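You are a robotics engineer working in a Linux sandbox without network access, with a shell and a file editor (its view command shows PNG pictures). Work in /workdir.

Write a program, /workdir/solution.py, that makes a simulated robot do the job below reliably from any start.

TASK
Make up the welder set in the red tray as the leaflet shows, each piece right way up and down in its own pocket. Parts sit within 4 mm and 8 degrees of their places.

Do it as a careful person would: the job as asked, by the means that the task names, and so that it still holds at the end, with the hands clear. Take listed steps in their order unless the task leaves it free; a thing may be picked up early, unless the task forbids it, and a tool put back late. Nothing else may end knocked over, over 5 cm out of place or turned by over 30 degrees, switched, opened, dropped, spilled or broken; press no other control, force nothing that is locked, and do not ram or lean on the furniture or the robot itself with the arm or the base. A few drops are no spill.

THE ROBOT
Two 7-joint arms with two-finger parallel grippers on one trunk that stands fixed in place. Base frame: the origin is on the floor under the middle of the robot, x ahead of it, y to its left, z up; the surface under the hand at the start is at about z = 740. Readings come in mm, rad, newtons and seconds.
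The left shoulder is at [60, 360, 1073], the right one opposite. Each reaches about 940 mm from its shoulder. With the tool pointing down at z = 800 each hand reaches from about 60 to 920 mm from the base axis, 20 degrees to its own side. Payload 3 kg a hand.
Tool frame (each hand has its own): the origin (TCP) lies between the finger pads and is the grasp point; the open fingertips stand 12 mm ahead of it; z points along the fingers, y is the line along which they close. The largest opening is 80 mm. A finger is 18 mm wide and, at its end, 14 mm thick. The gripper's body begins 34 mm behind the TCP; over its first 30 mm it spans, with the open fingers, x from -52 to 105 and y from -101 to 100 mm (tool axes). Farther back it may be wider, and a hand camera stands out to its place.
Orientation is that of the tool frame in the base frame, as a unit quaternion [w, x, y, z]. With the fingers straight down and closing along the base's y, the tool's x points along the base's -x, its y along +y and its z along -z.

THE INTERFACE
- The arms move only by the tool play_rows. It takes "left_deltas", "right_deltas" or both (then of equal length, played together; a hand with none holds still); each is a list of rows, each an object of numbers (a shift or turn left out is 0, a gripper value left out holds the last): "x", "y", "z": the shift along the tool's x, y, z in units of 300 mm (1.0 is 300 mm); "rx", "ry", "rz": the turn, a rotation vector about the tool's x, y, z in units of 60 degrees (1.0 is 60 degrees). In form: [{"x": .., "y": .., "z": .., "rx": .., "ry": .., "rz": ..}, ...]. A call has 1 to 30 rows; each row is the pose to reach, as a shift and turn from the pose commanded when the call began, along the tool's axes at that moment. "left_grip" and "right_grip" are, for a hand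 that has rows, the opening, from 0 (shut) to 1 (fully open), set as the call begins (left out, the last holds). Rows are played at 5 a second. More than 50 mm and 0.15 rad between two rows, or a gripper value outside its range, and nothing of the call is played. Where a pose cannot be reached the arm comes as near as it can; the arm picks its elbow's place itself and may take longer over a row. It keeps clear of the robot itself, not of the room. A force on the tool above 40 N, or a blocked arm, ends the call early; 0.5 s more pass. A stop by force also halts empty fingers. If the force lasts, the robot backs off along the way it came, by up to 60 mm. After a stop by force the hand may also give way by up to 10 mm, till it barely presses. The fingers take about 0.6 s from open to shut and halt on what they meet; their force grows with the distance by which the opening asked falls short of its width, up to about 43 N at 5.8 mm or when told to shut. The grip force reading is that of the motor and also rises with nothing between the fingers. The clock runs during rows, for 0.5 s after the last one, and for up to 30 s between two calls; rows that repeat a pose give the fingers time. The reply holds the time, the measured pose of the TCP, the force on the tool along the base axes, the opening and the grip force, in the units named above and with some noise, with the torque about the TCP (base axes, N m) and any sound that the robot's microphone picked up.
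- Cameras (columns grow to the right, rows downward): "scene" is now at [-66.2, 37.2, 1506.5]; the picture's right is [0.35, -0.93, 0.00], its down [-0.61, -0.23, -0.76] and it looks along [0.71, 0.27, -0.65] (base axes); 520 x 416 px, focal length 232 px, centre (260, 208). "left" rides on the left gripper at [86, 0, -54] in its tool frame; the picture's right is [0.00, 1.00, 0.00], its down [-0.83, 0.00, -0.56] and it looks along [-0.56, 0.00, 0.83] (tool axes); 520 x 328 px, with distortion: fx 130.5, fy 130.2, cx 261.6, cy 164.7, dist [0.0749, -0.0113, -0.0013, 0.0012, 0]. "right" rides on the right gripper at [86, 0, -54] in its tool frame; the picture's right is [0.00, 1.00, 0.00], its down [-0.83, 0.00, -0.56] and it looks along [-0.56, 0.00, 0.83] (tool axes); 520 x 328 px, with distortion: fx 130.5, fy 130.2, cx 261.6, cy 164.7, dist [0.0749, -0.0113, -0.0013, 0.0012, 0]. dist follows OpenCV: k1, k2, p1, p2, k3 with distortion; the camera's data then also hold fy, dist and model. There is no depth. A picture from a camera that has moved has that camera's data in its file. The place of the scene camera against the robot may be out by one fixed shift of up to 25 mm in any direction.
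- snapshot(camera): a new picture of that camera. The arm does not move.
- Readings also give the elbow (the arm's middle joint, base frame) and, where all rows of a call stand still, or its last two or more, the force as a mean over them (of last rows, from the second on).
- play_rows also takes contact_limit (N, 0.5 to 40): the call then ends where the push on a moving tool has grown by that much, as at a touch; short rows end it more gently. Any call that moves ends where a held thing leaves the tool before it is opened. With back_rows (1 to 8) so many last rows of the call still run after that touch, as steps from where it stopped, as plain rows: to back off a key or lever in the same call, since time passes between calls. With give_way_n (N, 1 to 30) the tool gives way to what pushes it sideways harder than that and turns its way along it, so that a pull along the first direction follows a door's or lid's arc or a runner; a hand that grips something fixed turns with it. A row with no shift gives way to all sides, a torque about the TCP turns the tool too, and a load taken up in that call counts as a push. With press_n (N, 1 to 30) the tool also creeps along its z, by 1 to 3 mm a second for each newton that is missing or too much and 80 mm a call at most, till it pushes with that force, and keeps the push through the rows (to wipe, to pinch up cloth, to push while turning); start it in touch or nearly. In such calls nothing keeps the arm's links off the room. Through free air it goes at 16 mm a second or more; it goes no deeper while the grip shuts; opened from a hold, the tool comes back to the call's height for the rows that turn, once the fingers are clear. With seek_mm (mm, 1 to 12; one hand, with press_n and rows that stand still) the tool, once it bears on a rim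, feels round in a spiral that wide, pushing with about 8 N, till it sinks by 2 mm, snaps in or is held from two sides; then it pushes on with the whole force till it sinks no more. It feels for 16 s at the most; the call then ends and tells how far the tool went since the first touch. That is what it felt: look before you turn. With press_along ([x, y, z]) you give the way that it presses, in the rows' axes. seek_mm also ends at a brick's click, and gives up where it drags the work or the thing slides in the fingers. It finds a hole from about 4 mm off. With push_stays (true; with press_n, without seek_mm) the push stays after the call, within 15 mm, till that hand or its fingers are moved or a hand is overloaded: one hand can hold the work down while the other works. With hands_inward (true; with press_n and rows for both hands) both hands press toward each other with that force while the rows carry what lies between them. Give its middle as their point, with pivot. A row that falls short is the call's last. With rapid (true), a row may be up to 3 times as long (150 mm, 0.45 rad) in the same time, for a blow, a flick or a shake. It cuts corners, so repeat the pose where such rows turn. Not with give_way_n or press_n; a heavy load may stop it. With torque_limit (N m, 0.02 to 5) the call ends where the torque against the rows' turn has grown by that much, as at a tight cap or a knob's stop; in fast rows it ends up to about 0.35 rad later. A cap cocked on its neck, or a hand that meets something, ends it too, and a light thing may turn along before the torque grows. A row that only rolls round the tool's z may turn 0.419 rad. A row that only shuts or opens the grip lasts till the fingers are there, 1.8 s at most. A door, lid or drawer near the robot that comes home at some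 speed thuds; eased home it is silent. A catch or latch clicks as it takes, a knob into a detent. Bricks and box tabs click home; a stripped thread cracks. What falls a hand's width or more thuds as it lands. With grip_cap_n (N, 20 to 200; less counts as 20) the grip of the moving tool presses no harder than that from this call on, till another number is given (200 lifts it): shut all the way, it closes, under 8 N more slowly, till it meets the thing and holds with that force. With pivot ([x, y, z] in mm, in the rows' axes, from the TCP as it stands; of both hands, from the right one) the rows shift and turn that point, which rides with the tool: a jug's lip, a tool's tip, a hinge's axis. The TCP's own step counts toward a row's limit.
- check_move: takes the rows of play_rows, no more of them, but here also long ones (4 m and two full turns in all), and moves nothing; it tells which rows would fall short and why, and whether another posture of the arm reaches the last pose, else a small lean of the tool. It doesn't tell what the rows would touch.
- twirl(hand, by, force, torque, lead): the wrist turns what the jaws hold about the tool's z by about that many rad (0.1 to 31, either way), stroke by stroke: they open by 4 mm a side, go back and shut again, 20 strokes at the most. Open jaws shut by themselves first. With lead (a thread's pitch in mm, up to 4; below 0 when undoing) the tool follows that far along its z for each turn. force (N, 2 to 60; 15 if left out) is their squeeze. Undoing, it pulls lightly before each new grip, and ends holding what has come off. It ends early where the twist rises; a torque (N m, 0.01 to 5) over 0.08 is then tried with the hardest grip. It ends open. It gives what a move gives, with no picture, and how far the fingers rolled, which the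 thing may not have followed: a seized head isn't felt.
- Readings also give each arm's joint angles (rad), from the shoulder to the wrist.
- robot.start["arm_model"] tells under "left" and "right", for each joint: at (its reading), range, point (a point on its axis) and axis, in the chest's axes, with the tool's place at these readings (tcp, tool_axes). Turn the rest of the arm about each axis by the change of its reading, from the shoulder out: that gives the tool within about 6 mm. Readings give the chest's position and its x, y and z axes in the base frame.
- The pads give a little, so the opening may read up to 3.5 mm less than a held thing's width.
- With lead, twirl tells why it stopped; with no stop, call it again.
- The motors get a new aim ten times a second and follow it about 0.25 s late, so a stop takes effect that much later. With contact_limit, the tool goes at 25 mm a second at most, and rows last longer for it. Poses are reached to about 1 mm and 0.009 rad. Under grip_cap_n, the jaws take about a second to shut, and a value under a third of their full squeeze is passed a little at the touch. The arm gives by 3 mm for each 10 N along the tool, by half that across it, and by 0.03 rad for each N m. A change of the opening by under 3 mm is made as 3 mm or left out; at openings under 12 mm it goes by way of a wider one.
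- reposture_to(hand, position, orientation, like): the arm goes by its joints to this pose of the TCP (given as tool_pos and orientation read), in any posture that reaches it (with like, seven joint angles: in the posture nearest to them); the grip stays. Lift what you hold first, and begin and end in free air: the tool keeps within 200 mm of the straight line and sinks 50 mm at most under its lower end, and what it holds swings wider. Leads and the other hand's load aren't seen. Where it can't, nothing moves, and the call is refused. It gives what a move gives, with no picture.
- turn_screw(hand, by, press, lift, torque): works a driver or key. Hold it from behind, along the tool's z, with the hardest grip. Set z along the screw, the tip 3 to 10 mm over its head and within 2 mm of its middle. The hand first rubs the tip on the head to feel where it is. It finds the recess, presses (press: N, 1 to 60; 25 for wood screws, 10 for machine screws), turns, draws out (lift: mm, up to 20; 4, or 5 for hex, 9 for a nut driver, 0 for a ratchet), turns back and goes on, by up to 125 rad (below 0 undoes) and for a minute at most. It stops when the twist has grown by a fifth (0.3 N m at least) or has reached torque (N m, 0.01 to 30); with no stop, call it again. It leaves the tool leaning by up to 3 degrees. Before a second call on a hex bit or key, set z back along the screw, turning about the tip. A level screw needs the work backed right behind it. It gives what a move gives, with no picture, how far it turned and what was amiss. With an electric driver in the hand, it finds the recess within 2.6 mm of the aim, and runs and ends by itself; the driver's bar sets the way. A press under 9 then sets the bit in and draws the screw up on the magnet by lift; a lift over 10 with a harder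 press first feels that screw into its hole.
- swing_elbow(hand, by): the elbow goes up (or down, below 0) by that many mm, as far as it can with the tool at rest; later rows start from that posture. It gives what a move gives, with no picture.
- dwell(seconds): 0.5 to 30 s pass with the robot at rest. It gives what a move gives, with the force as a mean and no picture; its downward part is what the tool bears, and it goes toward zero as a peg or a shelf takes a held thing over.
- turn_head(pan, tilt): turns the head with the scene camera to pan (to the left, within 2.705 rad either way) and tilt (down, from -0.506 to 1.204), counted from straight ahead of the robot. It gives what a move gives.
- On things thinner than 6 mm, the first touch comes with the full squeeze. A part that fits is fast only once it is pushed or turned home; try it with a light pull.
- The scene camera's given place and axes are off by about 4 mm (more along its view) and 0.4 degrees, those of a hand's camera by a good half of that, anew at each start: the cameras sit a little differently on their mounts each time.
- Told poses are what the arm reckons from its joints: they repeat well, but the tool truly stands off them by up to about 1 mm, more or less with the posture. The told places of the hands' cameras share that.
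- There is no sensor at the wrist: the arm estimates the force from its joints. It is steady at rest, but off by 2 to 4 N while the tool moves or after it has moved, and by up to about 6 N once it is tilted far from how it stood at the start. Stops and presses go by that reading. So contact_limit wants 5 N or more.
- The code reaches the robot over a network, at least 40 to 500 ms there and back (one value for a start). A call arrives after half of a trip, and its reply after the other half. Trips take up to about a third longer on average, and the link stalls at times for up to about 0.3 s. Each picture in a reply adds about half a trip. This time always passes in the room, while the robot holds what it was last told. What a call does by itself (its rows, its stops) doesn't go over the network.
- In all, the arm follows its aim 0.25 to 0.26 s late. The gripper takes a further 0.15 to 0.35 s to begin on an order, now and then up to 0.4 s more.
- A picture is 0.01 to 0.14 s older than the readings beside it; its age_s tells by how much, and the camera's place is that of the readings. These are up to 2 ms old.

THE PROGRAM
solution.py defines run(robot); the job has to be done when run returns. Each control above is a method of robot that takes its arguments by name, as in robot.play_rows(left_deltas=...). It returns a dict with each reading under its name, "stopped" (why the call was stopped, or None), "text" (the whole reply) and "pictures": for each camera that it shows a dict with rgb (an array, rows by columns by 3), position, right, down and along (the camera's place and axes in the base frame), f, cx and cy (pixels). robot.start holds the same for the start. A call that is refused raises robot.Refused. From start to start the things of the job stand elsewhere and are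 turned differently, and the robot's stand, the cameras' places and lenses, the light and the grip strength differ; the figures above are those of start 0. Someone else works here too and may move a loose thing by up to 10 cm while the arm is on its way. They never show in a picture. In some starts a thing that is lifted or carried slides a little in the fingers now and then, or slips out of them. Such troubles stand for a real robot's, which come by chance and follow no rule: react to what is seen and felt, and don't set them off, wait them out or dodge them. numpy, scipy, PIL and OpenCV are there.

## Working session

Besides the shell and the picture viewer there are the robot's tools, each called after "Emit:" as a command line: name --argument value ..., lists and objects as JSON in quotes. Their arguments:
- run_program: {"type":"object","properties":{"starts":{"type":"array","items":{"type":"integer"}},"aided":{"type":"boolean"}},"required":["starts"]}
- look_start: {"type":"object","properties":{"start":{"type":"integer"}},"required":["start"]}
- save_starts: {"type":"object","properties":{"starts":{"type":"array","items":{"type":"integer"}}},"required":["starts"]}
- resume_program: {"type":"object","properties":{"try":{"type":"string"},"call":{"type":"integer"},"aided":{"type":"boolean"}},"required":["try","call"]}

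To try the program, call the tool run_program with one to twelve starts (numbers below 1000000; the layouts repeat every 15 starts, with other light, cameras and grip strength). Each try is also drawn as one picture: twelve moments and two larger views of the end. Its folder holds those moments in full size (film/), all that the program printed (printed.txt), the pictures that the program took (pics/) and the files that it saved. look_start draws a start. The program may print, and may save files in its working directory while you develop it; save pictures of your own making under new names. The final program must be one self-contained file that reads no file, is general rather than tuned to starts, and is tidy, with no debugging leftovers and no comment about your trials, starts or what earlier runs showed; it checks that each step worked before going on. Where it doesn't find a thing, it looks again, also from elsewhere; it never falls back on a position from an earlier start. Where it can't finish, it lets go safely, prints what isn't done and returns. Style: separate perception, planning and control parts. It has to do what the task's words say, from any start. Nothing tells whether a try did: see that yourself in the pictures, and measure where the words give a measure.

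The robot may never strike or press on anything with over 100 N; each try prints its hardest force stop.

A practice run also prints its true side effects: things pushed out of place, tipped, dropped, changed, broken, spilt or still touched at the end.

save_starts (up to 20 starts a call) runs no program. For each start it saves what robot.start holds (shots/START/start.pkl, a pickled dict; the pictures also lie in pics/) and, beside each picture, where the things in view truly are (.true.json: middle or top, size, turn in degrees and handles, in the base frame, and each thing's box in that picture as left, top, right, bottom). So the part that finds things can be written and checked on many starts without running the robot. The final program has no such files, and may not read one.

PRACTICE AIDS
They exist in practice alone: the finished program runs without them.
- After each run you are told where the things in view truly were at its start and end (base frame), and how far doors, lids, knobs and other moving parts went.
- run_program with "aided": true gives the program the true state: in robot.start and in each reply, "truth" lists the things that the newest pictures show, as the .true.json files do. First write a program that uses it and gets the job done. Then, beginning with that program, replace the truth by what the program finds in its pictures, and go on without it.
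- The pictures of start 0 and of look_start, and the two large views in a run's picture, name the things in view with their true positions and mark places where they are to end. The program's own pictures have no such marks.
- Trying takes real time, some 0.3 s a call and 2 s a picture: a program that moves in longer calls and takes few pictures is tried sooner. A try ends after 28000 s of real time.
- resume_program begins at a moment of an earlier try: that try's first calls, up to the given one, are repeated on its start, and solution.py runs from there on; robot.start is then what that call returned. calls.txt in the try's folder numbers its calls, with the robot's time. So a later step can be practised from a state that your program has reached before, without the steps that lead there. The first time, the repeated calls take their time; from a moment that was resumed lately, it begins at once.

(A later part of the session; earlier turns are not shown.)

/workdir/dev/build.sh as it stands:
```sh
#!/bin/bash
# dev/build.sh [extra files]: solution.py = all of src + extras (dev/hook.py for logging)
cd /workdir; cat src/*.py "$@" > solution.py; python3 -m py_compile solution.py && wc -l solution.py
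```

```bash
cd /workdir; cat src/27_check.py src/30_plan.py
```

```text
# ======================================================================================
# Perception, 3: close looks that check a step
# ======================================================================================

def refit(world, view, piece, pose, reach=8.0):
    """Fits a piece that rests as before, but may have been pushed along."""
    spread = LYING_FLAT * (1, 1, 1, 1, 1, bool(piece.shape.period or tilt_of(pose) > 0.1))
    return fit_shape(piece.shape, [view], pose, spread, reach, shift(*apply(pose, piece.middle)),
                     world.bodies(piece))


def has_gone(view, piece, pose):
    """Whether the view shows bare table where a piece should be."""
    cores = [0.6 * body[::2] + 0.4 * body.mean(axis=0) for body in piece.shape.outlines[0].bodies]
    points = apply(pose, np.vstack(cores))
    points = points[view.sees(points) & (view.ranges(points) < 330)]
    return len(points) > 5 and view.read(view.bare, points).mean() > 0.45


def refit_tray(world, views, covers=()):
    """Follows the tray, which slides a little when it is touched; tells whether it was there."""
    fit = fit_shape(TRAY, views, world.tray, reach=4.0, covers=world.bodies() + list(covers))
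    if fit.score > 0.3:
        world.tray = fit.pose
    return fit.score > 0.3


def is_seated(world, views, piece):
    """Whether the views show a piece level and right down in its pocket."""
    pose = seat(piece, world.tray)
    fits = [fit_shape(piece.shape, views, way, np.array([0.3, 0.3, 8, 0.05, 0.05, 0.003]), 4.0,
                      covers=world.bodies(piece), floor=world.table + TRAY_TOP + 1)
            for way in (pose, shift(z=piece.depth / 2) @ pose)]
    fit = max(fits, key=lambda fit: fit.score)
    errors = apply(fit.pose, piece.corners) - apply(pose, piece.corners)
    return (fit.score > 0.35 and np.linalg.norm(errors.mean(axis=0)) < 3.2
            and errors[:, 2].max() < max(4.5, 0.45 * piece.depth))


# ======================================================================================
# Planning, 1: what the arm reaches and what the hand clears
# ======================================================================================

SHOULDER = np.array([60.0, 360.0, 1073.0])
HUB = np.array([500.0, 360.0])          # the middle of easy reach
FINGERS_DOWN = np.diag([-1.0, 1.0, -1.0])
EASY_HEADING = -50 * DEG                # middle of the wrist's range, from straight outward
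FULL_OPENING = 80.0
FINGERTIP = 12.0
RELEASE_GAP = 4.5


def easy_heading(positions):
    outward = positions[..., :2] - SHOULDER[:2]
    return np.arctan2(outward[..., 1], outward[..., 0]) + EASY_HEADING


def stances_of(poses):
    """Tool poses as x, y, z, heading, roll and lean; a lean above 0 raises the camera."""
    turns = Rotation.from_matrix(poses[..., :3, :3] @ FINGERS_DOWN)
    quaternions = turns.as_quat()
    easy = easy_heading(poses[..., :3, 3])
    headings = easy + wrap(2 * np.arctan2(quaternions[..., 2], quaternions[..., 3]) - easy)
    tilts = (Rotation.from_rotvec(-headings[..., None] * UP) * turns).as_rotvec()
    return np.concatenate([poses[..., :3, 3], headings[..., None], tilts[..., :2]], axis=-1)


def poses_of(stances):
    stances = np.asarray(stances, float)
    tilts = Rotation.from_rotvec(stances[..., [4, 5, 5]] * (1, 1, 0))
    turns = Rotation.from_rotvec(stances[..., 3:4] * UP) * tilts
    return posed(turns.as_matrix() @ FINGERS_DOWN, stances[..., :3])


def posed(axes, positions):
    poses = np.tile(np.eye(4), positions.shape[:-1] + (1, 1))
    poses[..., :3, :3], poses[..., :3, 3] = axes, positions
    return poses


OUT_OF_BOUNDS = 1000.0


def ramp(values, easy, limit):
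    """A cost that rises from 0 to 4 between two values, and is out of bounds beyond."""
    share = (values - easy) / (limit - easy)
    return np.where(share > 1, OUT_OF_BOUNDS * share, 4 * np.maximum(share, 0) ** 2)


def strain(poses):
    """The cost of tool poses to the arm: its stretch, its fold and the twist of its wrist."""
    stances, axes = stances_of(poses), poses[:, :3, 2]
    flange = poses[:, :3, 3] - 207 * axes - SHOULDER
    outward = flange - axes * np.sum(flange * axes, axis=1, keepdims=True)
    wrist = flange - 88 * outward / np.linalg.norm(outward, axis=1, keepdims=True)
    span = np.linalg.norm(wrist, axis=1)
    return (ramp(span, 680, 712) + ramp(span, 270, 228)
            + ramp(abs(stances[:, 3] - easy_heading(stances)), 100 * DEG, 146 * DEG)
            + ramp(wrist[:, 2] + SHOULDER[2] - TABLE_Z, 130, 85))


def awkwardness(poses):
    """The cost of holding the hand at a slant, more so with the camera underneath."""
    rolls, leans = stances_of(poses)[:, 4:].T
    return np.hypot(rolls, leans) / (7 * DEG) + np.maximum(-leans, 0) / (12 * DEG)


def shell(xs, ys, zs, spacing):
    """Points on the faces of a box."""
    axes = [np.linspace(*ends, int(np.ceil(abs(ends[1] - ends[0]) / spacing)) + 1)
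            for ends in (xs, ys, zs)]
    points = box(*axes)
    return points[np.any((points == points.min(axis=0)) | (points == points.max(axis=0)), axis=1)]


@lru_cache(maxsize=64)
def hand_points(opening):
    """Points all over the fingers, and a little outside the rest of the hand."""
    finger = np.vstack([shell((-9.5, 9.5), (0, thickness), (z, z), 9.6) for z, thickness in
                        ((FINGERTIP, 14), (4, 14), (-4, 14), (-12, 20), (-21, 26))])
    finger += (0, opening / 2, 0)
    wrist = [circle(54, z, corners=18) for z in (-130, -165, -200, -235)]
    return np.vstack([finger, finger * (1, -1, 1), *wrist,
                      shell((-25, 25), (-105, 105), (-31, -31), 13),
                      shell((-36, 36), (-112, 106), (-70, -112), 21),
                      shell((-57, -30), (-21, 21), (-40, -85), 16),
                      shell((40, 112), (-17, 17), (-45, -90), 18),
                      shell((-76, -40), (40, 76), (-110, -170), 20)]).astype(np.float32)


@lru_cache(maxsize=None)
def load_points(piece):
    """Points of a piece that may touch something when it is carried or set down."""
    half = int(piece.radius / CELL) + 2
    cells = np.argwhere(footprint(piece.shape.bodies, -half * CELL, (2 * half + 1,) * 2))
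    sole = (cells[np.all(cells % 3 == 0, axis=1)] - half) * CELL
    return np.vstack([np.pad(sole, ((0, 0), (0, 1))), piece.corners[::3] if len(piece.corners) > 90
                      else piece.corners])


class Obstacles:
    """The heights that the hand has to stay above, with a narrow, a fair and a wide berth."""

    PITCH = CELL / 2
    BERTHS = (2.5, 5.5, 9.5)
    COSTS = np.array([6.0, 2.0, 0.0])[:, None]
    HEADROOM = 1.5

    def __init__(self, world, but=None):
        heights = np.float32(np.kron(world.clutter, np.ones((2, 2))) + world.table)
        self.origin = GRID_ORIGIN - self.PITCH / 2
        self.last = np.array(heights.shape) - 1
        for body in world.bodies(but) + TRAY.bodies_at(world.tray):
            (i, j), (k, m) = self.cells(body).min(axis=0), self.cells(body).max(axis=0) + 1
            spots = self.origin + self.PITCH * np.mgrid[i:k, j:m].reshape(2, -1).T
            drops = pierce(body, np.c_[spots, np.full(len(spots), 2000.0)], -np.array([UP]))
            heights[i:k, j:m] = np.maximum(heights[i:k, j:m], 2000 - drops.reshape(k - i, m - j))
        self.fields = np.array([cv2.dilate(heights, self.disc(berth)) for berth in self.BERTHS])

    def disc(self, radius):
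        half = int(radius / self.PITCH)
        return np.uint8(np.hypot(*np.mgrid[-half:half + 1, -half:half + 1]) * self.PITCH <= radius)

    def cells(self, points):
        return np.clip((points[..., :2] - self.origin) / self.PITCH + 0.5, 0, self.last).astype(int)

    def lifts(self, poses, points):
        """For each berth, how far each pose has to rise for the points that ride on it to clear."""
        placed = np.float32(points) @ np.float32(poses[:, :3, :3]).transpose(0, 2, 1)
        placed += np.float32(poses[:, None, :3, 3])
        i, j = np.moveaxis(self.cells(placed), -1, 0)
        return np.max(self.fields[:, i, j] - placed[..., 2], axis=-1) + self.HEADROOM


DETOURS = [np.r_[x, y, 0, 0, 0, 0] for x, y in
           ((0, 0), (-60, 0), (-130, 0), (-220, 0), (-50, 50), (-50, -50), (-110, 110), (-110, -110))]


def plan_route(obstacles, start, goal, points, clearance):
    """Stances from one tool pose to another: straight up, across, and straight down."""
    first, last = stances_of(np.array([start, goal]))
    routes = []
    for out, back in product(DETOURS, repeat=2):
        corners = np.array([first, first + out, last + back, last])
        path = np.vstack([np.linspace(a, b, int(max(abs(b - a) / (9, 9, 40, 0.06, 0.06, 0.06))) + 2)
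                          for a, b in zip(corners, corners[1:])])
        levels = np.max(path[:, 2] + obstacles.lifts(poses_of(path), points), axis=1) + clearance
        detour = np.linalg.norm(out) + np.linalg.norm(back)
        for level, berth_cost in zip(levels, obstacles.COSTS[:, 0]):
            floor = np.r_[-np.inf, -np.inf, level, -np.inf, -np.inf, -np.inf]
            effort = strain(poses_of(np.maximum(path[::3], floor))).max()
            cost = 2 * berth_cost + level / 10 + detour / 50 + effort / 20
            routes.append((cost, [*np.maximum(corners, floor), last]))
    return min(routes, key=lambda route: route[0])[1]


def plan_outlook(obstacles, spot, twist, height):
    """A tool pose for a picture of a spot, with the wrist turned so far from its middle."""
    spots = np.linspace(spot[:2], HUB, 20)
    poses = poses_of([(*place, TABLE_Z + height, easy_heading(place) + twist, 0, 0)
                      for place in spots])
    blocked = obstacles.lifts(poses, hand_points(FULL_OPENING))[-1] > -25
    offsets = np.linalg.norm(spots - spot[:2], axis=1)
    return poses[np.argmin(blocked * OUT_OF_BOUNDS + strain(poses) + offsets / 15)]


# ======================================================================================
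# Planning, 2: how to take a piece, and how to put it down
# ======================================================================================

@dataclass
class Grasp:
    tool: np.ndarray
    opening: float
    held: np.ndarray        # the piece's pose in the tool's frame once the fingers have shut
    cost: float


@dataclass
class Placing:
    goal: np.ndarray        # the piece's pose once it is down
    drop: float             # how far above that it is let go, for the fingers' sake
    cost: float
    in_pocket: bool


def stands_flat(pose):
    return tilt_of(pose) < 1e-4


def grasp_choices(piece, rough):
    """Rows of swerve, spin, pitch, roll and offset.

    A rough grasp is not square to the piece: it gains reach, but only serves to move it.
    """
    is_round = not piece.shape.period
    swerves = (0, 15, -15, 30, -30, 45, -45) if rough and not is_round else (0,)
    spins = range(0, 360, 15) if is_round else (90, 270)
    rolls = (0, 8, -8, 16, -16, 23, -23) if rough else (0,)
    offsets = np.unique(piece.leeway * np.linspace(-1, 1, 5))
    choices = product(swerves, spins, range(-180, 180, 5), rolls, offsets)
    return np.array(list(choices)) * (DEG, DEG, DEG, DEG, 1)


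def plan_grasps(piece, pose, obstacles, others, rough):
    """All ways to take a piece, cheapest first; `others` are the obstacles without it."""
    choices = grasp_choices(piece, rough)
    swerves = Rotation.from_rotvec(choices[:, :1] * UP).as_matrix()
    axes = swerves @ pose[:3, :3] @ Rotation.from_euler("ZYX", choices[:, 1:4]).as_matrix()
    axes = axes @ FINGERS_DOWN
    grip = piece.grip if pose[2, 2] > -0.5 else piece.middle
    pivots = apply(pose, grip + choices[:, 4:] * (0, 1, 0))
    tools = posed(axes, pivots + (piece.bite - FINGERTIP) * axes[:, :, 2])
    turned = posed(swerves, pivots - np.einsum("nij,nj->ni", swerves, pivots)) @ pose
    costs = (strain(tools) + awkwardness(tools)
             + abs(choices) @ (1 / (8 * DEG), 0, 0, 1 / (3 * DEG), 1 / 10))
    costs[axes[:, 2, 2] > -np.cos(56 * DEG)] = OUT_OF_BOUNDS
    spare = piece.top - piece.grip[2] if pose[2, 2] > 0.9 else 0
    bites = spare - piece.bite * axes[:, 2, 2] + abs(axes[:, 2, :2]) @ (5.5, -piece.width / 2)
    good_bite = min(spare + piece.bite, 14)
    grasps = []
    for swerve, (gap, gap_cost) in product(np.unique(choices[:, 0]), ((11, 0), (6.5, 1))):
        opening = round(piece.width / np.cos(swerve) + 19 * np.tan(abs(swerve)) + 2 * gap)
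        chosen = np.flatnonzero((choices[:, 0] == swerve) & (costs < OUT_OF_BOUNDS))
        if opening > FULL_OPENING + 1 or not len(chosen):
            continue
        opening = min(opening, FULL_OPENING)
        lifts = obstacles.lifts(tools[chosen], hand_points(opening)).clip(-6 if rough else 0)
        totals = (costs[chosen] + gap_cost + obstacles.COSTS + lifts.clip(0) / 4
                  + ramp(bites[chosen] - lifts, good_bite, 3))
        if swerve:
            totals += OUT_OF_BOUNDS * (others.lifts(turned[chosen], load_points(piece)) > 4)
        for column, (index, berth) in enumerate(zip(chosen, totals.argmin(axis=0))):
            if totals[berth, column] < OUT_OF_BOUNDS:
                tool = shift(z=lifts[berth, column]) @ tools[index]
                grasps.append(Grasp(tool, opening, inverse(tool) @ turned[index],
                                    totals[berth, column]))
    return sorted(grasps, key=lambda grasp: grasp.cost)


@dataclass
class Goals:
    """Poses in which a piece may be put down, and what each costs."""
    poses: np.ndarray
    costs: np.ndarray
    most_drop: float
    in_pocket: bool = False


def pocket_goals(world, piece):
    yaws = np.arange(0, 2 * np.pi - 1e-6, piece.shape.period or 15 * DEG)
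    poses = np.array([seat(piece, world.tray) @ turn(z=yaw) for yaw in yaws])
    return Goals(poses, np.zeros(len(poses)), piece.depth - 3, True)


def table_goals(world, piece, others, near, rest, tilts=(0,)):
    """Free places on the table within easy reach; a piece let go at a small tilt rights itself."""
    room = CELL * cv2.distanceTransform(np.uint8(others.fields[0, ::2, ::2] < world.table + 2),
                                        cv2.DIST_L2, 5)
    spots = GRID[::10, ::10].reshape(-1, 2)
    reach = np.linalg.norm(spots - SHOULDER[:2], axis=1)
    spots = spots[(reach > 380) & (reach < 700) & (spots[:, 0] > world.front_edge + 80 + piece.radius)]
    costs = (np.linalg.norm(spots - near[:2], axis=1) / 80
             + np.maximum(min(piece.radius, 60) + 55 - room[cells_of(spots)], 0) / 8)
    yaws = np.array([turn(z=yaw) for yaw in np.arange(0, 360, 15) * DEG])
    poses = posed(np.eye(3), np.c_[spots, np.full(len(spots), world.table)])[:, None] @ yaws
    poses, costs = poses.reshape(-1, 4, 4), np.repeat(costs, len(yaws))
    order = np.argsort(costs, kind="stable")[:2400]
    order = order[others.lifts(poses[order] @ rest, load_points(piece))[-1] < 4][:96]
    tipped = [turn(y=tilt) @ rest for tilt in tilts]
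    tipped = [shift(z=-apply(way, piece.corners)[:, 2].min()) @ way for way in tipped]
    return Goals(np.concatenate([poses[order] @ way for way in tipped]),
                 np.concatenate([costs[order] + abs(tilt) / (5 * DEG) for tilt in tilts]), 4.0)


def plan_placing(piece, held, goals, others, heading):
    """The cheapest way to put a held piece down at one of the goals, or None."""
    if not len(goals.poses):
        return None
    tools = goals.poses @ inverse(held)
    drops = others.lifts(tools, hand_points(round(piece.width + 2 * RELEASE_GAP))).clip(0)
    costs = (goals.costs + strain(tools) + awkwardness(tools) / 2 + others.COSTS
             + abs(stances_of(tools)[:, 3] - heading) / (150 * DEG)
             + ramp(drops, -2, goals.most_drop))
    berth, index = np.unravel_index(costs.argmin(), costs.shape)
    if costs[berth, index] >= OUT_OF_BOUNDS:
        return None
    return Placing(goals.poses[index], drops[berth, index], costs[berth, index], goals.in_pocket)


def cheapest_move(piece, grasps, goals, others):
    """The best pair of a grasp and a placing, with its cost."""
    best = (np.inf, None, None)
    for grasp in grasps[:400]:
        if grasp.cost >= best[0]:
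            break
        placing = plan_placing(piece, grasp.held, goals, others, stances_of(grasp.tool)[3])
        if placing and grasp.cost + placing.cost < best[0]:
            best = (grasp.cost + placing.cost, grasp, placing)
    return best


def plan_move(world, piece, obstacles, others):
    """A grasp and a placing: into the pocket if that goes well, else to a handier place."""
    pose = world.loose[piece]
    direct = (np.inf, None, None)
    if stands_flat(pose):
        grasps = plan_grasps(piece, pose, obstacles, others, rough=False)
        direct = cheapest_move(piece, grasps, pocket_goals(world, piece), others)
        if direct[0] < 13:
            return direct[1:]
    grasps = plan_grasps(piece, pose, obstacles, others, rough=True)
    tilts = np.array([0, 12, -12, 24, -24] if pose[2, 2] < 0.7 else [0]) * DEG
    for rest in rests(piece, pose[2, 2] < -0.3)[:2]:
        goals = table_goals(world, piece, others, pose[:3, 3], rest, tilts)
        cost, grasp, placing = cheapest_move(piece, grasps, goals, others)
        if cost + 5 < direct[0]:
            return grasp, placing
    return direct[1:]
```

```bash
cd /workdir; cat src/40_control.py src/50_job.py dev/hook.py; cat dev/lib.py
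```

```text
# ======================================================================================
# Control: moving the arm and the gripper
# ======================================================================================

class Setback(Exception):
    """A step did not work, but may when it is tried afresh."""


def measured_pose(reply, hand):
    w, x, y, z = reply[f"{hand}_orientation"]
    return posed(Rotation.from_quat([x, y, z, w]).as_matrix(), np.array(reply[f"{hand}_tool_pos"]))


def rows_between(start, poses):
    units = np.array([300, 300, 300, 60 * DEG, 60 * DEG, 60 * DEG])
    return [dict(zip(("x", "y", "z", "rx", "ry", "rz"),
                     (twist_of(inverse(start) @ pose) / units).tolist())) for pose in poses]


class Arm:
    """The left arm, with its gripper and camera."""

    READING_NOISE = np.diag([0.4, 0.4, 0.4, 0.005, 0.005, 0.005]) ** 2
    ROW_STEP = np.array([44.0, 0.13])       # mm and rad between rows at full pace

    def __init__(self, robot):
        self.robot, self.reply, self.camera = robot, robot.start, Camera()
        self.aim, self.doubt = self.pose, self.READING_NOISE
        self.hold = None                    # the opening at which the fingers hold something

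    @property
    def pose(self):
        return measured_pose(self.reply, "left")

    @property
    def opening(self):
        return self.reply["left_opening"]

    def look(self):
        picture = self.robot.snapshot(camera="left")["pictures"]["left"]
        return View(picture, self.camera, self.pose, self.opening)

    def play(self, poses, opening=None, **options):
        """Plays a row for each pose; tells whether the call was stopped."""
        if opening is not None:
            options["left_grip"] = min(opening / FULL_OPENING, 1.0)
        self.reply = self.robot.play_rows(left_deltas=rows_between(self.aim, poses), **options)
        self.track(poses[-1])
        stopped = self.reply["stopped"] is not None
        if self.hold is not None:
            if stopped:
                self.reply = self.robot.dwell(seconds=0.5)
            if self.opening < 0.6 * self.hold:
                self.hold = None
                raise Setback("it slipped out of the fingers")
        return stopped

    def track(self, target):
        """Filters the readings into the commanded pose, from which the next rows count."""
        carry = np.eye(6)
        carry[:3, 3:] = np.cross(target[:3, 3] - self.aim[:3, 3], np.eye(3))
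        doubt = carry @ self.doubt @ carry.T + self.READING_NOISE / 100
        frame = shift(*target[:3, 3])
        miss = twist_of(inverse(frame) @ self.pose @ inverse(target) @ frame)
        if miss @ np.linalg.solve(doubt + self.READING_NOISE, miss) > 30:
            doubt = doubt + 10 * np.outer(miss, miss)
        gain = doubt @ np.linalg.inv(doubt + self.READING_NOISE)
        self.aim = frame @ step(gain @ miss) @ inverse(frame) @ target
        self.doubt = doubt - gain @ doubt

    def glide(self, stance, opening=None):
        """Moves smoothly through free air to a stance."""
        start = stances_of(self.aim)
        change = stance - start
        lengths = np.array([np.linalg.norm(change[:3]), abs(change[3]) + np.hypot(*change[4:])])
        rows = 1.5 * max(lengths / self.ROW_STEP) * (1 if self.hold is None else 1.3)
        calls = int(rows / 28) + 1
        shares = np.linspace(0, 1, int(rows / calls) + 3)[1:, None]
        for call in range(calls):
            poses = poses_of(start + change * (call + shares ** 2 * (3 - 2 * shares)) / calls)
            if self.play(poses, opening):
                raise Setback(f"the arm was stopped: {self.reply['stopped']}")
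            if distance(self.pose, poses[-1]) > 6 or angle_between(self.pose, poses[-1]) > 0.08:
                raise Setback("the arm fell short")

    def move(self, pose, opening=None):
        self.glide(stances_of(pose), opening)

    def rise(self, by):
        self.move(shift(z=by) @ self.aim)

    def travel(self, route, opening=None):
        for stance in route:
            change = stance - stances_of(self.aim)
            if np.linalg.norm(change[:3]) > 1 or np.linalg.norm(change[3:]) > 0.01:
                self.glide(stance, opening)
                self.raise_elbow()
        if opening is not None and abs(self.opening - opening) > 2:
            self.grip(opening)

    def raise_elbow(self):
        """The elbow wanders sideways as the wrist turns, which costs reach and room."""
        outward = (self.aim[:3, 3] - 207 * self.aim[:3, 2] - SHOULDER) * (1, 1, 0)
        side = np.cross(outward / np.linalg.norm(outward), UP)
        if abs((self.reply["left_elbow"] - SHOULDER) @ side) > 110:
            self.reply = self.robot.swing_elbow(hand="left", by=300)
            self.aim, self.doubt = self.pose, self.READING_NOISE

    def feel(self, pose, limit, row=5.0):
        """Goes slowly to a pose and stops at a touch; tells how far above it the tool is."""
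        start, end = stances_of(np.array([self.aim, pose]))
        rows = min(int(distance(self.aim, pose) / row) + 1, 30)
        self.play(poses_of(np.linspace(start, end, rows + 1)[1:]), contact_limit=limit)
        return self.pose[2, 3] - pose[2, 3]

    def seek(self):
        """Feels round for a hole with what the fingers hold, and presses it in."""
        self.play([self.aim] * 3, press_n=10, seek_mm=4, press_along=(-self.aim[2, :3]).tolist())

    def grip(self, opening):
        self.hold = None
        self.play([self.aim], opening)

    def park_right_arm(self):
        start = measured_pose(self.reply, "right")
        goal = posed(FINGERS_DOWN, np.array([350.0, -450.0, 1100.0]))
        twist = twist_of(inverse(start) @ goal)
        poses = [start @ step(twist * share) for share in np.linspace(0, 1, 26)[1:]]
        self.reply = self.robot.play_rows(right_deltas=rows_between(start, poses))


# ======================================================================================
# The job
# ======================================================================================

ATTEMPTS = 10
CARRY_CLEARANCE = 14.0

# Stances of the tool, high above everything, that show the table from all sides.
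SURVEY = np.array([(470, 782, 1030, 40, 0, 18), (515, 380, 1010, 0, 0, 10),
                   (470, 18, 1030, -40, 0, 18), (695, 84, 1070, -200, 0, 15),
                   (645, 400, 1060, -180, 0, 10), (660, 725, 1070, -150, 0, 15),
                   (440, 400, 1010, -170, 0, 0)]) * (1, 1, 1, DEG, DEG, DEG)
SEARCH_SPOTS = np.array(list(product((380, 590, 780), (0, 220, 440, 660, 860))))


@dataclass
class Load:
    piece: Piece
    held: np.ndarray        # its pose in the tool's frame
    view: View              # taken when the fingers had just shut on it

    @property
    def points(self):
        return np.vstack([hand_points(round(self.piece.width)),
                          apply(self.held, load_points(self.piece))])


class Job:
    def __init__(self, robot):
        self.arm, self.world, self.load = Arm(robot), World(), None

    # ---- looking

    def go(self, pose, opening=FULL_OPENING, obstacles=None):
        points = np.vstack([hand_points(opening), hand_points(round(self.arm.opening))])
        obstacles = obstacles or Obstacles(self.world)
        self.arm.travel(plan_route(obstacles, self.arm.aim, pose, points, 20), opening)

    def look_around(self, spot, height=130):
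        """Three pictures of a spot from different sides."""
        obstacles = Obstacles(self.world)
        twists = np.array([-115, 0, 115]) * DEG
        heading = stances_of(self.arm.aim)[3] - easy_heading(self.arm.aim[:3, 3])
        views = []
        for twist in twists[::-1] if heading > 0 else twists:
            self.go(plan_outlook(obstacles, spot, twist, height), obstacles=obstacles)
            views.append(self.arm.look())
        return views

    def survey(self):
        """Finds the tray, the leaflet and the pieces, and learns how the camera sits."""
        arm, world = self.arm, self.world
        arm.park_right_arm()
        arm.rise(max(1040 - arm.aim[2, 3], 0))
        views = []
        for lower in (0, 35):
            for stance in SURVEY:
                arm.travel([stance - (lower, 0, lower / 2, 0, 0, 0)], FULL_OPENING)
                views.append(arm.look())
            arm.camera.table_colour = table_colour(views)
            tray = find_tray(views, TABLE_Z)
            if tray is not None:
                break
        else:
            raise Setback("the tray is nowhere to be seen")
        world.tray = calibrate(arm.camera, views, tray)
        world.leaflet = find_leaflet(views, world.tray)
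        map_clutter(world, views)
        views += self.look_around(world.tray[:3, 3], 110)
        world.tray = calibrate(arm.camera, views, world.tray)
        world.lost = {piece: world.tray[:3, 3] for piece in PIECES}
        find_pieces(world, views, PIECES)
        map_clutter(world, views)

    def follow_tray(self, views):
        if not refit_tray(self.world, views):
            tray = find_tray(views, self.world.table)
            if tray is not None:
                self.world.tray = tray

    def notice_changes(self, views):
        for piece, pose in list(self.world.loose.items()):
            if any(has_gone(view, piece, pose) for view in views):
                self.world.lose(piece, pose[:3, 3])

    def search(self, piece):
        """Looks for a piece where it was last, then ever further from there."""
        world = self.world
        last = world.lost[piece]
        spots = sorted(SEARCH_SPOTS, key=lambda spot: np.linalg.norm(spot - last[:2]))
        for spot in [last] + spots:
            views = self.look_around(spot)
            if np.linalg.norm(spot[:2] - world.tray[:2, 3]) < 230:
                self.follow_tray(views)
                for lost in list(world.lost):
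                    if is_seated(world, views, lost):
                        world.tick_off(lost)
            self.notice_changes(views)
            find_pieces(world, views, list(world.lost), tumbled=True)
            if piece not in world.lost:
                return
        raise Setback("it is nowhere to be seen")

    def check_piece(self, piece):
        """Takes a close look at a piece from above; tells how far it is from where it was."""
        world, view = self.world, self.arm.look()
        pose, known = world.loose[piece], len(world.loose)
        self.notice_changes([view])
        fit = refit(world, view, piece, pose)
        if fit.score < 0.4:
            world.lose(piece, pose[:3, 3])
        if len(world.loose) < known:
            raise Setback("something has been moved")
        world.loose[piece] = fit.pose
        return fit.pose @ inverse(pose)

    # ---- taking

    def take(self, piece):
        """Takes a piece, and tells where it is to be put."""
        arm, world = self.arm, self.world
        obstacles = Obstacles(world)
        grasp, placing = plan_move(world, piece, obstacles, Obstacles(world, piece))
        if grasp is None:
            world.lose(piece, world.loose[piece][:3, 3])
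            raise Setback("there is no way to take it")
        top = apply(world.loose[piece], piece.corners)[:, 2].max()
        above = shift(z=top + 20 + FINGERTIP - grasp.tool[2, 3])
        self.go(above @ grasp.tool, grasp.opening, obstacles)
        tool = self.check_piece(piece) @ grasp.tool
        if distance(tool, grasp.tool) > 5 or angle_between(tool, grasp.tool) > 3 * DEG:
            raise Setback("it is not quite where it was")
        arm.move(above @ tool)
        if arm.feel(tool, 8) > 3:
            world.lose(piece, tool[:3, 3])
            raise Setback("the fingers met something on the way down")
        arm.grip(0)
        fit = refit(world, view := arm.look(), piece, tool @ grasp.held, 4.0)
        slack = 3 if placing.in_pocket else 0.45 * piece.width
        if abs(arm.opening + 1 - piece.width) > slack or (placing.in_pocket and fit.score < 0.25):
            arm.grip(grasp.opening)
            world.lose(piece, tool[:3, 3])
            raise Setback("the fingers did not shut on it as they should")
        held = inverse(arm.pose) @ fit.pose if placing.in_pocket else grasp.held
        arm.hold, self.load = arm.opening, Load(piece, held, view)
        del world.loose[piece]
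        return placing

    # ---- putting down

    def carry(self, tool):
        """Carries the load to above a pose of the tool."""
        obstacles = Obstacles(self.world)
        route = plan_route(obstacles, self.arm.aim, tool, self.load.points, CARRY_CLEARANCE)
        self.arm.travel(route[:-1])

    def let_go(self):
        arm, load = self.arm, self.load
        arm.grip(arm.opening + 1 + 2 * RELEASE_GAP)
        self.load = None
        self.world.lose(load.piece, (arm.pose @ load.held)[:3, 3])
        top = apply(arm.pose @ load.held, load.piece.corners)[:, 2].max()
        arm.rise(top + 20 + FINGERTIP - arm.aim[2, 3])

    def set_down(self, placing):
        """Stands the load on the table."""
        arm, piece = self.arm, self.load.piece
        tool = placing.goal @ inverse(self.load.held)
        self.carry(tool)
        arm.feel(shift(z=-5) @ tool, 6, 3.0)
        self.let_go()
        pose = levelled(piece, placing.goal, self.world.table)
        fit = refit(self.world, arm.look(), piece, pose)
        if stands_flat(pose) and fit.score > 0.5:
            self.world.enter(piece, fit.pose)

    def line_up(self, pocket):
        """Takes a look at the tray and the load; gives the tool's pose for the load in its seat."""
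        arm, load = self.arm, self.load
        view = arm.look()
        if not refit_tray(self.world, [view], load.piece.shape.bodies_at(arm.pose @ load.held)):
            raise Setback("the tray is not where it was")
        return self.world.tray @ pocket @ inverse(load.held)

    def insert(self, placing):
        """Puts the load into its pocket."""
        arm, world, piece = self.arm, self.world, self.load.piece
        pocket = inverse(world.tray) @ placing.goal
        self.carry(shift(z=piece.depth) @ placing.goal @ inverse(self.load.held))
        arm.move(shift(z=piece.depth + 6) @ self.line_up(pocket))
        seated = self.line_up(pocket)
        release = placing.drop if placing.drop > 0.5 else -1.5
        for x, y in ((0, 0), (1.2, 0), (-1.2, 0), (0, 1), (0, -1)):
            tool = seated @ shift(x, y)
            arm.move(shift(z=piece.depth + 3) @ tool)
            arm.feel(shift(z=release) @ tool, 6, 2.5)
            if arm.pose[2, 3] - seated[2, 3] > placing.drop + 2.5 and not piece.leeway:
                arm.seek()
            if arm.pose[2, 3] - seated[2, 3] < placing.drop + 2.5:
                break
            arm.rise(6)
        else:
            raise Setback("it does not go into its pocket")
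        self.let_go()
        views = [arm.look()]
        refit_tray(world, views, piece.shape.bodies_at(seat(piece, world.tray)))
        if not is_seated(world, views, piece):
            raise Setback("it does not seem to be down in its pocket")
        world.tick_off(piece)

    def get_clear(self):
        """After a setback: stands a load on the table, and lifts the hand."""
        arm, world, load = self.arm, self.world, self.load
        if load and arm.hold is None:
            self.load = None
            world.lose(load.piece, (arm.pose @ load.held)[:3, 3])
        elif load:
            obstacles = Obstacles(world)
            goals = table_goals(world, load.piece, obstacles, arm.aim[:3, 3], np.eye(4))
            placing = plan_placing(load.piece, load.held, goals, obstacles, stances_of(arm.aim)[3])
            self.set_down(placing)
        arm.rise(max(world.table + 90 - arm.aim[2, 3], 0))

    # ---- the whole

    def put_in(self, piece):
        world, troubled = self.world, False
        for _ in range(ATTEMPTS):
            try:
                if troubled:
                    self.get_clear()
                troubled = False
                while world.lost:
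                    self.search(piece if piece in world.lost else next(iter(world.lost)))
                if piece in world.seated:
                    return
                placing = self.take(piece)
                if placing.in_pocket:
                    return self.insert(placing)
                self.set_down(placing)
            except Setback as setback:
                print(f"{piece.name}: {setback}.")
                troubled = True
        self.get_clear()

    def inspect(self):
        """Looks the tray over, and takes what is not seated off the list of what is done."""
        world = self.world
        views = self.look_around(world.tray[:3, 3])
        self.follow_tray(views)
        for piece in [piece for piece in world.seated if not is_seated(world, views, piece)]:
            world.lose(piece, seat(piece, world.tray)[:3, 3])

    def do(self):
        self.survey()
        for _ in range(3):
            for piece in PIECES:
                if piece not in self.world.seated:
                    self.put_in(piece)
            self.inspect()
            if len(self.world.seated) == len(PIECES):
                break


def run(robot):
    job = Job(robot)
    try:
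        job.do()
    except (Setback, robot.Refused) as trouble:
        print(f"Stopped: {trouble}.")
    missing = [piece.name for piece in PIECES if piece not in job.world.seated]
    print(f"Not done: {', '.join(missing)}." if missing else "The welder set is made up.")


# ---- development logging (not part of the final build)
import pickle, sys, time, traceback
np.set_printoptions(precision=1, suppress=True, linewidth=200)
LOG, TRUTH, LINES = [], {}, []
WORD = {20: 'twenty', 25: 'twenty-five', 32: 'thirty-two', 40: 'forty'}
JOB = []
def truename(p):
    if p.kind == 'die':
        n, _, k, _ = p.name.split(); return f'{WORD[int(n)]} millimetre {k} die'
    return {'tape': 'round tape measure', 'marker': 'wax marker', 'stand': 'welder stand', 'welder': 'tested pipe welder'}[p.kind]
def note(*a):
    t = JOB[0].arm.reply.get('clock', 0) if JOB else 0
    LINES.append(f'{t:7.1f} ' + ' '.join(str(x) for x in a))
_print = print
def print(*a):
    note('PRINT', *a); _print(f'{JOB[0].arm.reply["clock"]:.0f}', *a)
def stack():
    f = sys._getframe(2); n = []
    while f:
        if 'self' in f.f_locals and isinstance(f.f_locals['self'], Job): n.append(f.f_code.co_name)
        f = f.f_back
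    return '/'.join(n[::-1][1:])
class Spy:
    def __init__(s, r): s.r, s.start, s.Refused = r, r.start, r.Refused
    def __getattr__(s, name):
        def call(**k):
            r = getattr(s.r, name)(**k)
            if name == 'snapshot':
                a = JOB[0].arm; ld = JOB[0].load; w = JOB[0].world
                LOG.append(dict(tag=stack(), pic=r['pictures']['left'], tool=a.pose, opening=a.opening, truth=r.get('truth'), clock=a.reply['clock'], piece=CUR[0],
                                held=ld.held if ld else None, tray=w.tray, seated=[PIECES.index(p) for p in w.seated], loose={PIECES.index(p): q for p, q in w.loose.items()}))
                for t in r.get('truth', []): TRUTH[t['name']] = t
                t = CUR[0] is not None and [t for t in r.get('truth', []) if t['name'] == truename(PIECES[CUR[0]])]
                note('  look', len(LOG) - 1, stack(), (t[0]['centre'], t[0]['yaw'], t[0]['tilt'], 'in tool', apply(inverse(a.pose), t[0]['centre'])) if t else '')
            elif 'left_tool_pos' in r:
                st = stances_of(measured_pose(r, 'left'))
                note('   ', name, len(k.get('left_deltas', [])), {a: b for a, b in k.items() if 'deltas' not in a}, st[:3], st[3:] / DEG, 'F', r['left_contact_force'], 'o', r['left_opening'], 'elb', np.array(r['left_elbow']).round(), r['stopped'] or '')
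            return r
        return call
CUR = [None]
def _wrap(name, show):
    f = globals()[name]
    def g(*a, **k):
        r = f(*a, **k); show(r, *a, **k); return r
    globals()[name] = g
def _fit(r, shape, views, pose, *a, **k):
    who = sys._getframe(2).f_code.co_name
    if who == '<listcomp>': who = sys._getframe(3).f_code.co_name
    if who in ('refit', 'refit_tray', 'is_seated'):
        d = twist_of(inverse(shift(*pose[:3, 3])) @ r.pose @ inverse(pose) @ shift(*pose[:3, 3]))
        note('      fit', who, [p.name for p in PIECES if p.shape is shape], f'{r.score:.2f}', r.count, d[:3], d[3:] / DEG)
_wrap('fit_shape', _fit)
_wrap('plan_move', lambda r, w, p, *a: r[0] and note('PLAN', p.name, f'{r[0].cost:.1f}+{r[1].cost:.1f}', r[1].in_pocket, stances_of(r[0].tool) / (1, 1, 1, DEG, DEG, DEG), 'drop', round(float(r[1].drop), 1), 'open', r[0].opening))
_wrap('find_pieces', lambda r, w, v, ps, **k: note('FOUND', {p.name: (w.loose[p][:3, 3], round(tilt_of(w.loose[p]) / DEG)) if p in w.loose else None for p in ps}))
_put_in, _init, _run = Job.put_in, Job.__init__, run
def put_in(s, piece):
    CUR[0] = PIECES.index(piece); note('=====', piece.name); return _put_in(s, piece)
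def init(s, robot): _init(s, robot); JOB[:] = [s]
Job.put_in, Job.__init__ = put_in, init
def run(robot):
    try:
        _run(Spy(robot))
    except Exception:
        _print(traceback.format_exc()[-900:]); note(traceback.format_exc())
    finally:
        c, w = JOB[0].arm.camera, JOB[0].world
        pickle.dump(dict(log=LOG, corr=c.correction, table=c.table_colour, truth=TRUTH, leaflet=w.leaflet, clutter=w.clutter, front=w.front_edge), open('log.pkl', 'wb'))
        open('trace.txt', 'w').write('\n'.join(LINES))
import os,glob,pickle,re,sys,time
exec(''.join(open(f).read() for f in sorted(glob.glob('/workdir/src/*.py'))),globals())
np.set_printoptions(precision=2,suppress=True,linewidth=200)
MOUNT=shift(86.2,0,-54.1); MOUNT[:3,:3]=np.array([[0,1,0],[-.8265,0,-.5629],[-.5629,0,.8265]]).T
def mkview(p,cam,opening=80):
    v=View(p,cam,np.eye(4),opening); v.tool=v.told@inverse(MOUNT); v.raw=p['rgb']; return v
WORD={20:'twenty',25:'twenty-five',32:'thirty-two',40:'forty'}
def truename(p):
    if p.kind=='die':
        n,_,k,_=p.name.split(); return f'{WORD[int(n)]} millimetre {k} die'
    return {'tape':'round tape measure','marker':'wax marker','stand':'welder stand','welder':'tested pipe welder'}[p.kind]
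def truepose(T,name):
    t=[t for t in T if t['name']==name]
    return on_table(*t[0]['centre'][:2],t[0]['yaw']*DEG) if t else None
def draw(v,items,sc=3,covers=(),gamma=1.0,crop=None):
    im=cv2.resize((255*(v.raw[...,::-1]/255.)**gamma).astype(np.uint8),None,fx=sc,fy=sc,interpolation=cv2.INTER_CUBIC)
    for sh,po in items:
        e=measure_edges(v,sh,po,2.0,covers)
        for q,m,f in zip(v.project(e.points),e.misses,e.found):
            cv2.circle(im,tuple(int(round(a*8)) for a in (q+.5)*sc-.5),8,(255,255,0) if f and abs(m)<.7 else (0,255,255) if f else (255,0,255),-1,cv2.LINE_AA,3)
    if crop is not None:
        c=v.project(np.array([crop[0]],float))[0]; im=cv2.getRectSubPix(im,(crop[1]*sc,crop[2]*sc),tuple(map(float,c*sc)))
    return im[::-1,::-1].copy()
def sheet(ims,nc,path='/workdir/v/m1.png'):
    ims=list(ims)
    while len(ims)%nc: ims.append(ims[0]*0)
    cv2.imwrite(path,np.vstack([np.hstack(ims[i:i+nc]) for i in range(0,len(ims),nc)]))
def loadrun(path):
    D=pickle.load(open(f'/workdir/runs/{path}/log.pkl','rb')); cam=Camera(); cam.correction=D['corr']; cam.table_colour=D['table']; cam.slack=1.0
    V=[]
    for l in D['log']:
        v=View(l['pic'],cam,l['tool'],l['opening']); v.raw=l['pic']['rgb']; v.tag=l['tag']; v.truth=l.get('truth'); V.append(v)
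    return V,list(D['truth'].values()),cam
def ortho(v,pose,z,xs,ys,sc=4,mask=True,gamma=.7):
    X,Y=np.meshgrid(np.arange(xs[0],xs[1],1/sc)+.5/sc,np.arange(ys[1],ys[0],-1/sc)-.5/sc)
    P=apply(pose,np.c_[X.ravel(),Y.ravel(),np.full(X.size,z)])
    px=v.project(P).astype(np.float32).reshape(*X.shape,2)
    im=cv2.remap((255*(v.raw[...,::-1]/255.)**gamma).astype(np.uint8),px[...,0],px[...,1],cv2.INTER_CUBIC)
    if mask: im[~v.sees(P).reshape(X.shape)]=0
    return im
def gridon(im,xs,ys,sc,st=10):
    im=im.copy()
    for x in range(int(np.ceil(xs[0]/st))*st,int(xs[1]),st):
        u=int((x-xs[0])*sc); im[:,u]=im[:,u]*.7+60; 
        if x%(2*st)==0: cv2.putText(im,str(x),(u+1,12),0,.4,(0,255,255),1)
    for y in range(int(np.ceil(ys[0]/st))*st+st*(ys[0]%st==0),int(ys[1]),st):
        u=int((ys[1]-y)*sc); im[u]=im[u]*.7+60
        if y%(2*st)==0: cv2.putText(im,str(y),(1,u-1),0,.4,(0,255,255),1)
    return im
SURVEY=None
def loadsurvey(s):
    global SURVEY
    SURVEY=SURVEY or pickle.load(open('/workdir/dev/survey.pkl','rb'))
    log,T=SURVEY[s]; cam=Camera(); V=[mkview(l[2],cam) for l in log[1:7]]
    cam.table_colour=table_colour(V); return V,T,cam
PAL=np.array([(255,255,255),(110,140,160),(0,0,220),(0,200,0),(255,60,0),(0,230,230),(30,30,30),(120,0,120)],np.uint8)
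```

```bash
cd /workdir; dev/build.sh dev/hook.py
```

```text
1654 solution.py
```

Emit:
run_program --starts '[0,3,4]' --aided true

```text
start 0: the program ran to its end; ended at 512 s after 262 calls; force stops 0; side effects: none; picture: runs/012_start0/film.png
truly, at the start (base frame, mm): moulded set tray middle [610.0, 371.0, 752.0], turned -89.0 degrees; twenty millimetre socket die middle [726.0, -5.0, 754.0], turned 95.0 degrees; twenty millimetre spigot die middle [435.0, 377.0, 755.0], turned -40.0 degrees; twenty-five millimetre socket die middle [528.0, 54.0, 755.0], turned -78.0 degrees; twenty-five millimetre spigot die middle [817.0, 91.0, 756.0], turned 130.0 degrees; thirty-two millimetre socket die middle [666.0, 155.0, 756.0], turned -28.0 degrees; thirty-two millimetre spigot die middle [433.0, 227.0, 757.0], turned -45.0 degrees; forty millimetre socket die middle [447.0, 108.0, 758.0], turned -118.0 degrees; forty millimetre spigot die middle [499.0, -17.0, 759.0], turned 162.0 degrees; tested pipe welder middle [743.0, 669.0, 768.0], turned -1.0 degrees; welder stand middle [456.0, 745.0, 759.0], turned -58.0 degrees; wax marker middle [785.0, 796.0, 748.0], turned -86.0 degrees; round tape measure middle [350.0, 475.0, 751.0], turned -47.0 degrees; ceramic spacer middle [500.0, -95.0, 752.0], turned -90.0 degrees; ceramic spacer middle [552.0, -95.0, 752.0], turned -90.0 degrees; short spacer middle [605.0, -80.0, 747.0], turned -90.0 degrees
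truly, at the end (base frame, mm): moulded set tray middle [610.0, 371.0, 752.0], turned -89.0 degrees; twenty millimetre socket die middle [580.0, 505.0, 766.0], turned 90.0 degrees; twenty millimetre spigot die middle [520.0, 503.0, 769.0], turned -40.0 degrees; twenty-five millimetre socket die middle [581.0, 450.0, 767.0], turned -76.0 degrees; twenty-five millimetre spigot die middle [521.0, 449.0, 770.0], turned 141.0 degrees; thirty-two millimetre socket die middle [582.0, 387.0, 768.0], turned -29.0 degrees; thirty-two millimetre spigot die middle [522.0, 388.0, 771.0], turned -40.0 degrees; forty millimetre socket die middle [583.0, 318.0, 770.0], turned -119.0 degrees; forty millimetre spigot die middle [523.0, 318.0, 773.0], turned 158.0 degrees; tested pipe welder middle [669.0, 370.0, 776.0], turned -89.0 degrees; welder stand middle [549.0, 257.0, 769.0], turned -89.0 degrees; wax marker middle [549.0, 221.0, 765.0], turned -89.0 degrees; round tape measure middle [636.0, 479.0, 765.0], turned -51.0 degrees; leaflet middle [859.0, 373.0, 873.0], turned -88.0 degrees; mounting flange middle [515.0, -655.0, 747.0], turned -90.0 degrees; heat shield middle [510.0, -225.0, 747.0], turned -90.0 degrees
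511 The welder set is made up.

start 3: the program ran to its end; ended at 583 s after 287 calls; force stops 0; side effects: none; picture: runs/012_start3/film.png
truly, at the start (base frame, mm): moulded set tray middle [616.0, 384.0, 752.0], turned -84.0 degrees; twenty millimetre socket die middle [624.0, 127.0, 754.0], turned 46.0 degrees; twenty millimetre spigot die middle [770.0, 7.0, 755.0], turned 81.0 degrees; twenty-five millimetre socket die middle [435.0, 144.0, 755.0], turned 53.0 degrees; twenty-five millimetre spigot die middle [687.0, 117.0, 756.0], turned -83.0 degrees; thirty-two millimetre socket die middle [679.0, 41.0, 756.0], turned -166.0 degrees; thirty-two millimetre spigot die middle [347.0, 116.0, 757.0], turned 76.0 degrees; forty millimetre socket die middle [517.0, 94.0, 758.0], turned -157.0 degrees; forty millimetre spigot die middle [541.0, -17.0, 759.0], turned 48.0 degrees; tested pipe welder middle [620.0, 630.0, 768.0], turned 0.0 degrees; welder stand middle [570.0, 756.0, 759.0], turned -18.0 degrees; wax marker middle [657.0, 858.0, 748.0], turned -76.0 degrees; round tape measure middle [403.0, 485.0, 751.0], turned 62.0 degrees; ceramic spacer middle [552.0, -95.0, 752.0], turned -90.0 degrees; ceramic spacer middle [500.0, -95.0, 752.0], turned -90.0 degrees; short spacer middle [605.0, -80.0, 747.0], turned -90.0 degrees
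truly, at the end (base frame, mm): moulded set tray middle [616.0, 384.0, 752.0], turned -84.0 degrees; twenty millimetre socket die middle [575.0, 515.0, 766.0], turned 50.0 degrees; twenty millimetre spigot die middle [516.0, 510.0, 769.0], turned 134.0 degrees; twenty-five millimetre socket die middle [580.0, 461.0, 767.0], turned 45.0 degrees; twenty-five millimetre spigot die middle [521.0, 454.0, 770.0], turned -72.0 degrees; thirty-two millimetre socket die middle [587.0, 399.0, 768.0], turned -159.0 degrees; thirty-two millimetre spigot die middle [527.0, 394.0, 771.0], turned 72.0 degrees; forty millimetre socket die middle [594.0, 330.0, 770.0], turned -164.0 degrees; forty millimetre spigot die middle [534.0, 323.0, 773.0], turned 41.0 degrees; tested pipe welder middle [676.0, 391.0, 776.0], turned -84.0 degrees; welder stand middle [565.0, 267.0, 769.0], turned -84.0 degrees; wax marker middle [569.0, 229.0, 765.0], turned -84.0 degrees; round tape measure middle [633.0, 494.0, 765.0], turned 54.0 degrees; leaflet middle [877.0, 377.0, 873.0], turned -91.0 degrees; mounting flange middle [515.0, -655.0, 747.0], turned -90.0 degrees; heat shield middle [510.0, -225.0, 747.0], turned -90.0 degrees
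226 20 mm spigot die: it slipped out of the fingers.
310 25 mm spigot die: it slipped out of the fingers.
450 wax marker: it does not seem to be down in its pocket.
582 The welder set is made up.

start 4: the program ran to its end; ended at 529 s after 265 calls; force stops 1, the hardest at 40 N; side effects: none; picture: runs/012_start4/film.png
truly, at the start (base frame, mm): moulded set tray middle [604.0, 359.0, 752.0], turned -100.0 degrees; twenty millimetre socket die middle [806.0, 93.0, 754.0], turned 45.0 degrees; twenty millimetre spigot die middle [402.0, 218.0, 755.0], turned 157.0 degrees; twenty-five millimetre socket die middle [402.0, 61.0, 755.0], turned -16.0 degrees; twenty-five millimetre spigot die middle [744.0, 56.0, 756.0], turned 166.0 degrees; thirty-two millimetre socket die middle [590.0, 92.0, 756.0], turned 147.0 degrees; thirty-two millimetre spigot die middle [585.0, -3.0, 757.0], turned -139.0 degrees; forty millimetre socket die middle [305.0, 344.0, 758.0], turned 45.0 degrees; forty millimetre spigot die middle [496.0, 52.0, 759.0], turned -121.0 degrees; tested pipe welder middle [543.0, 628.0, 768.0], turned 2.0 degrees; welder stand middle [645.0, 780.0, 759.0], turned -69.0 degrees; wax marker middle [680.0, 857.0, 748.0], turned 96.0 degrees; round tape measure middle [487.0, 841.0, 751.0], turned 87.0 degrees; short spacer middle [605.0, -80.0, 747.0], turned -90.0 degrees; short spacer middle [657.0, -80.0, 747.0], turned -90.0 degrees; ceramic spacer middle [552.0, -95.0, 752.0], turned -90.0 degrees
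truly, at the end (base frame, mm): moulded set tray middle [603.0, 359.0, 752.0], turned -100.0 degrees; twenty millimetre socket die middle [600.0, 495.0, 766.0], turned 66.0 degrees; twenty millimetre spigot die middle [540.0, 506.0, 769.0], turned 149.0 degrees; twenty-five millimetre socket die middle [590.0, 443.0, 767.0], turned -17.0 degrees; twenty-five millimetre spigot die middle [532.0, 452.0, 770.0], turned 164.0 degrees; thirty-two millimetre socket die middle [580.0, 381.0, 768.0], turned 140.0 degrees; thirty-two millimetre spigot die middle [521.0, 391.0, 771.0], turned -132.0 degrees; forty millimetre socket die middle [567.0, 311.0, 770.0], turned 84.0 degrees; forty millimetre spigot die middle [508.0, 322.0, 773.0], turned -115.0 degrees; tested pipe welder middle [662.0, 348.0, 776.0], turned -100.0 degrees; welder stand middle [523.0, 259.0, 769.0], turned -100.0 degrees; wax marker middle [516.0, 222.0, 765.0], turned 80.0 degrees; round tape measure middle [651.0, 461.0, 765.0], turned 81.0 degrees; leaflet middle [870.0, 385.0, 873.0], turned -90.0 degrees; mounting flange middle [515.0, -655.0, 747.0], turned -90.0 degrees; heat shield middle [510.0, -225.0, 747.0], turned -90.0 degrees
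100 20 mm socket die: something has been moved.
528 The welder set is made up.
```

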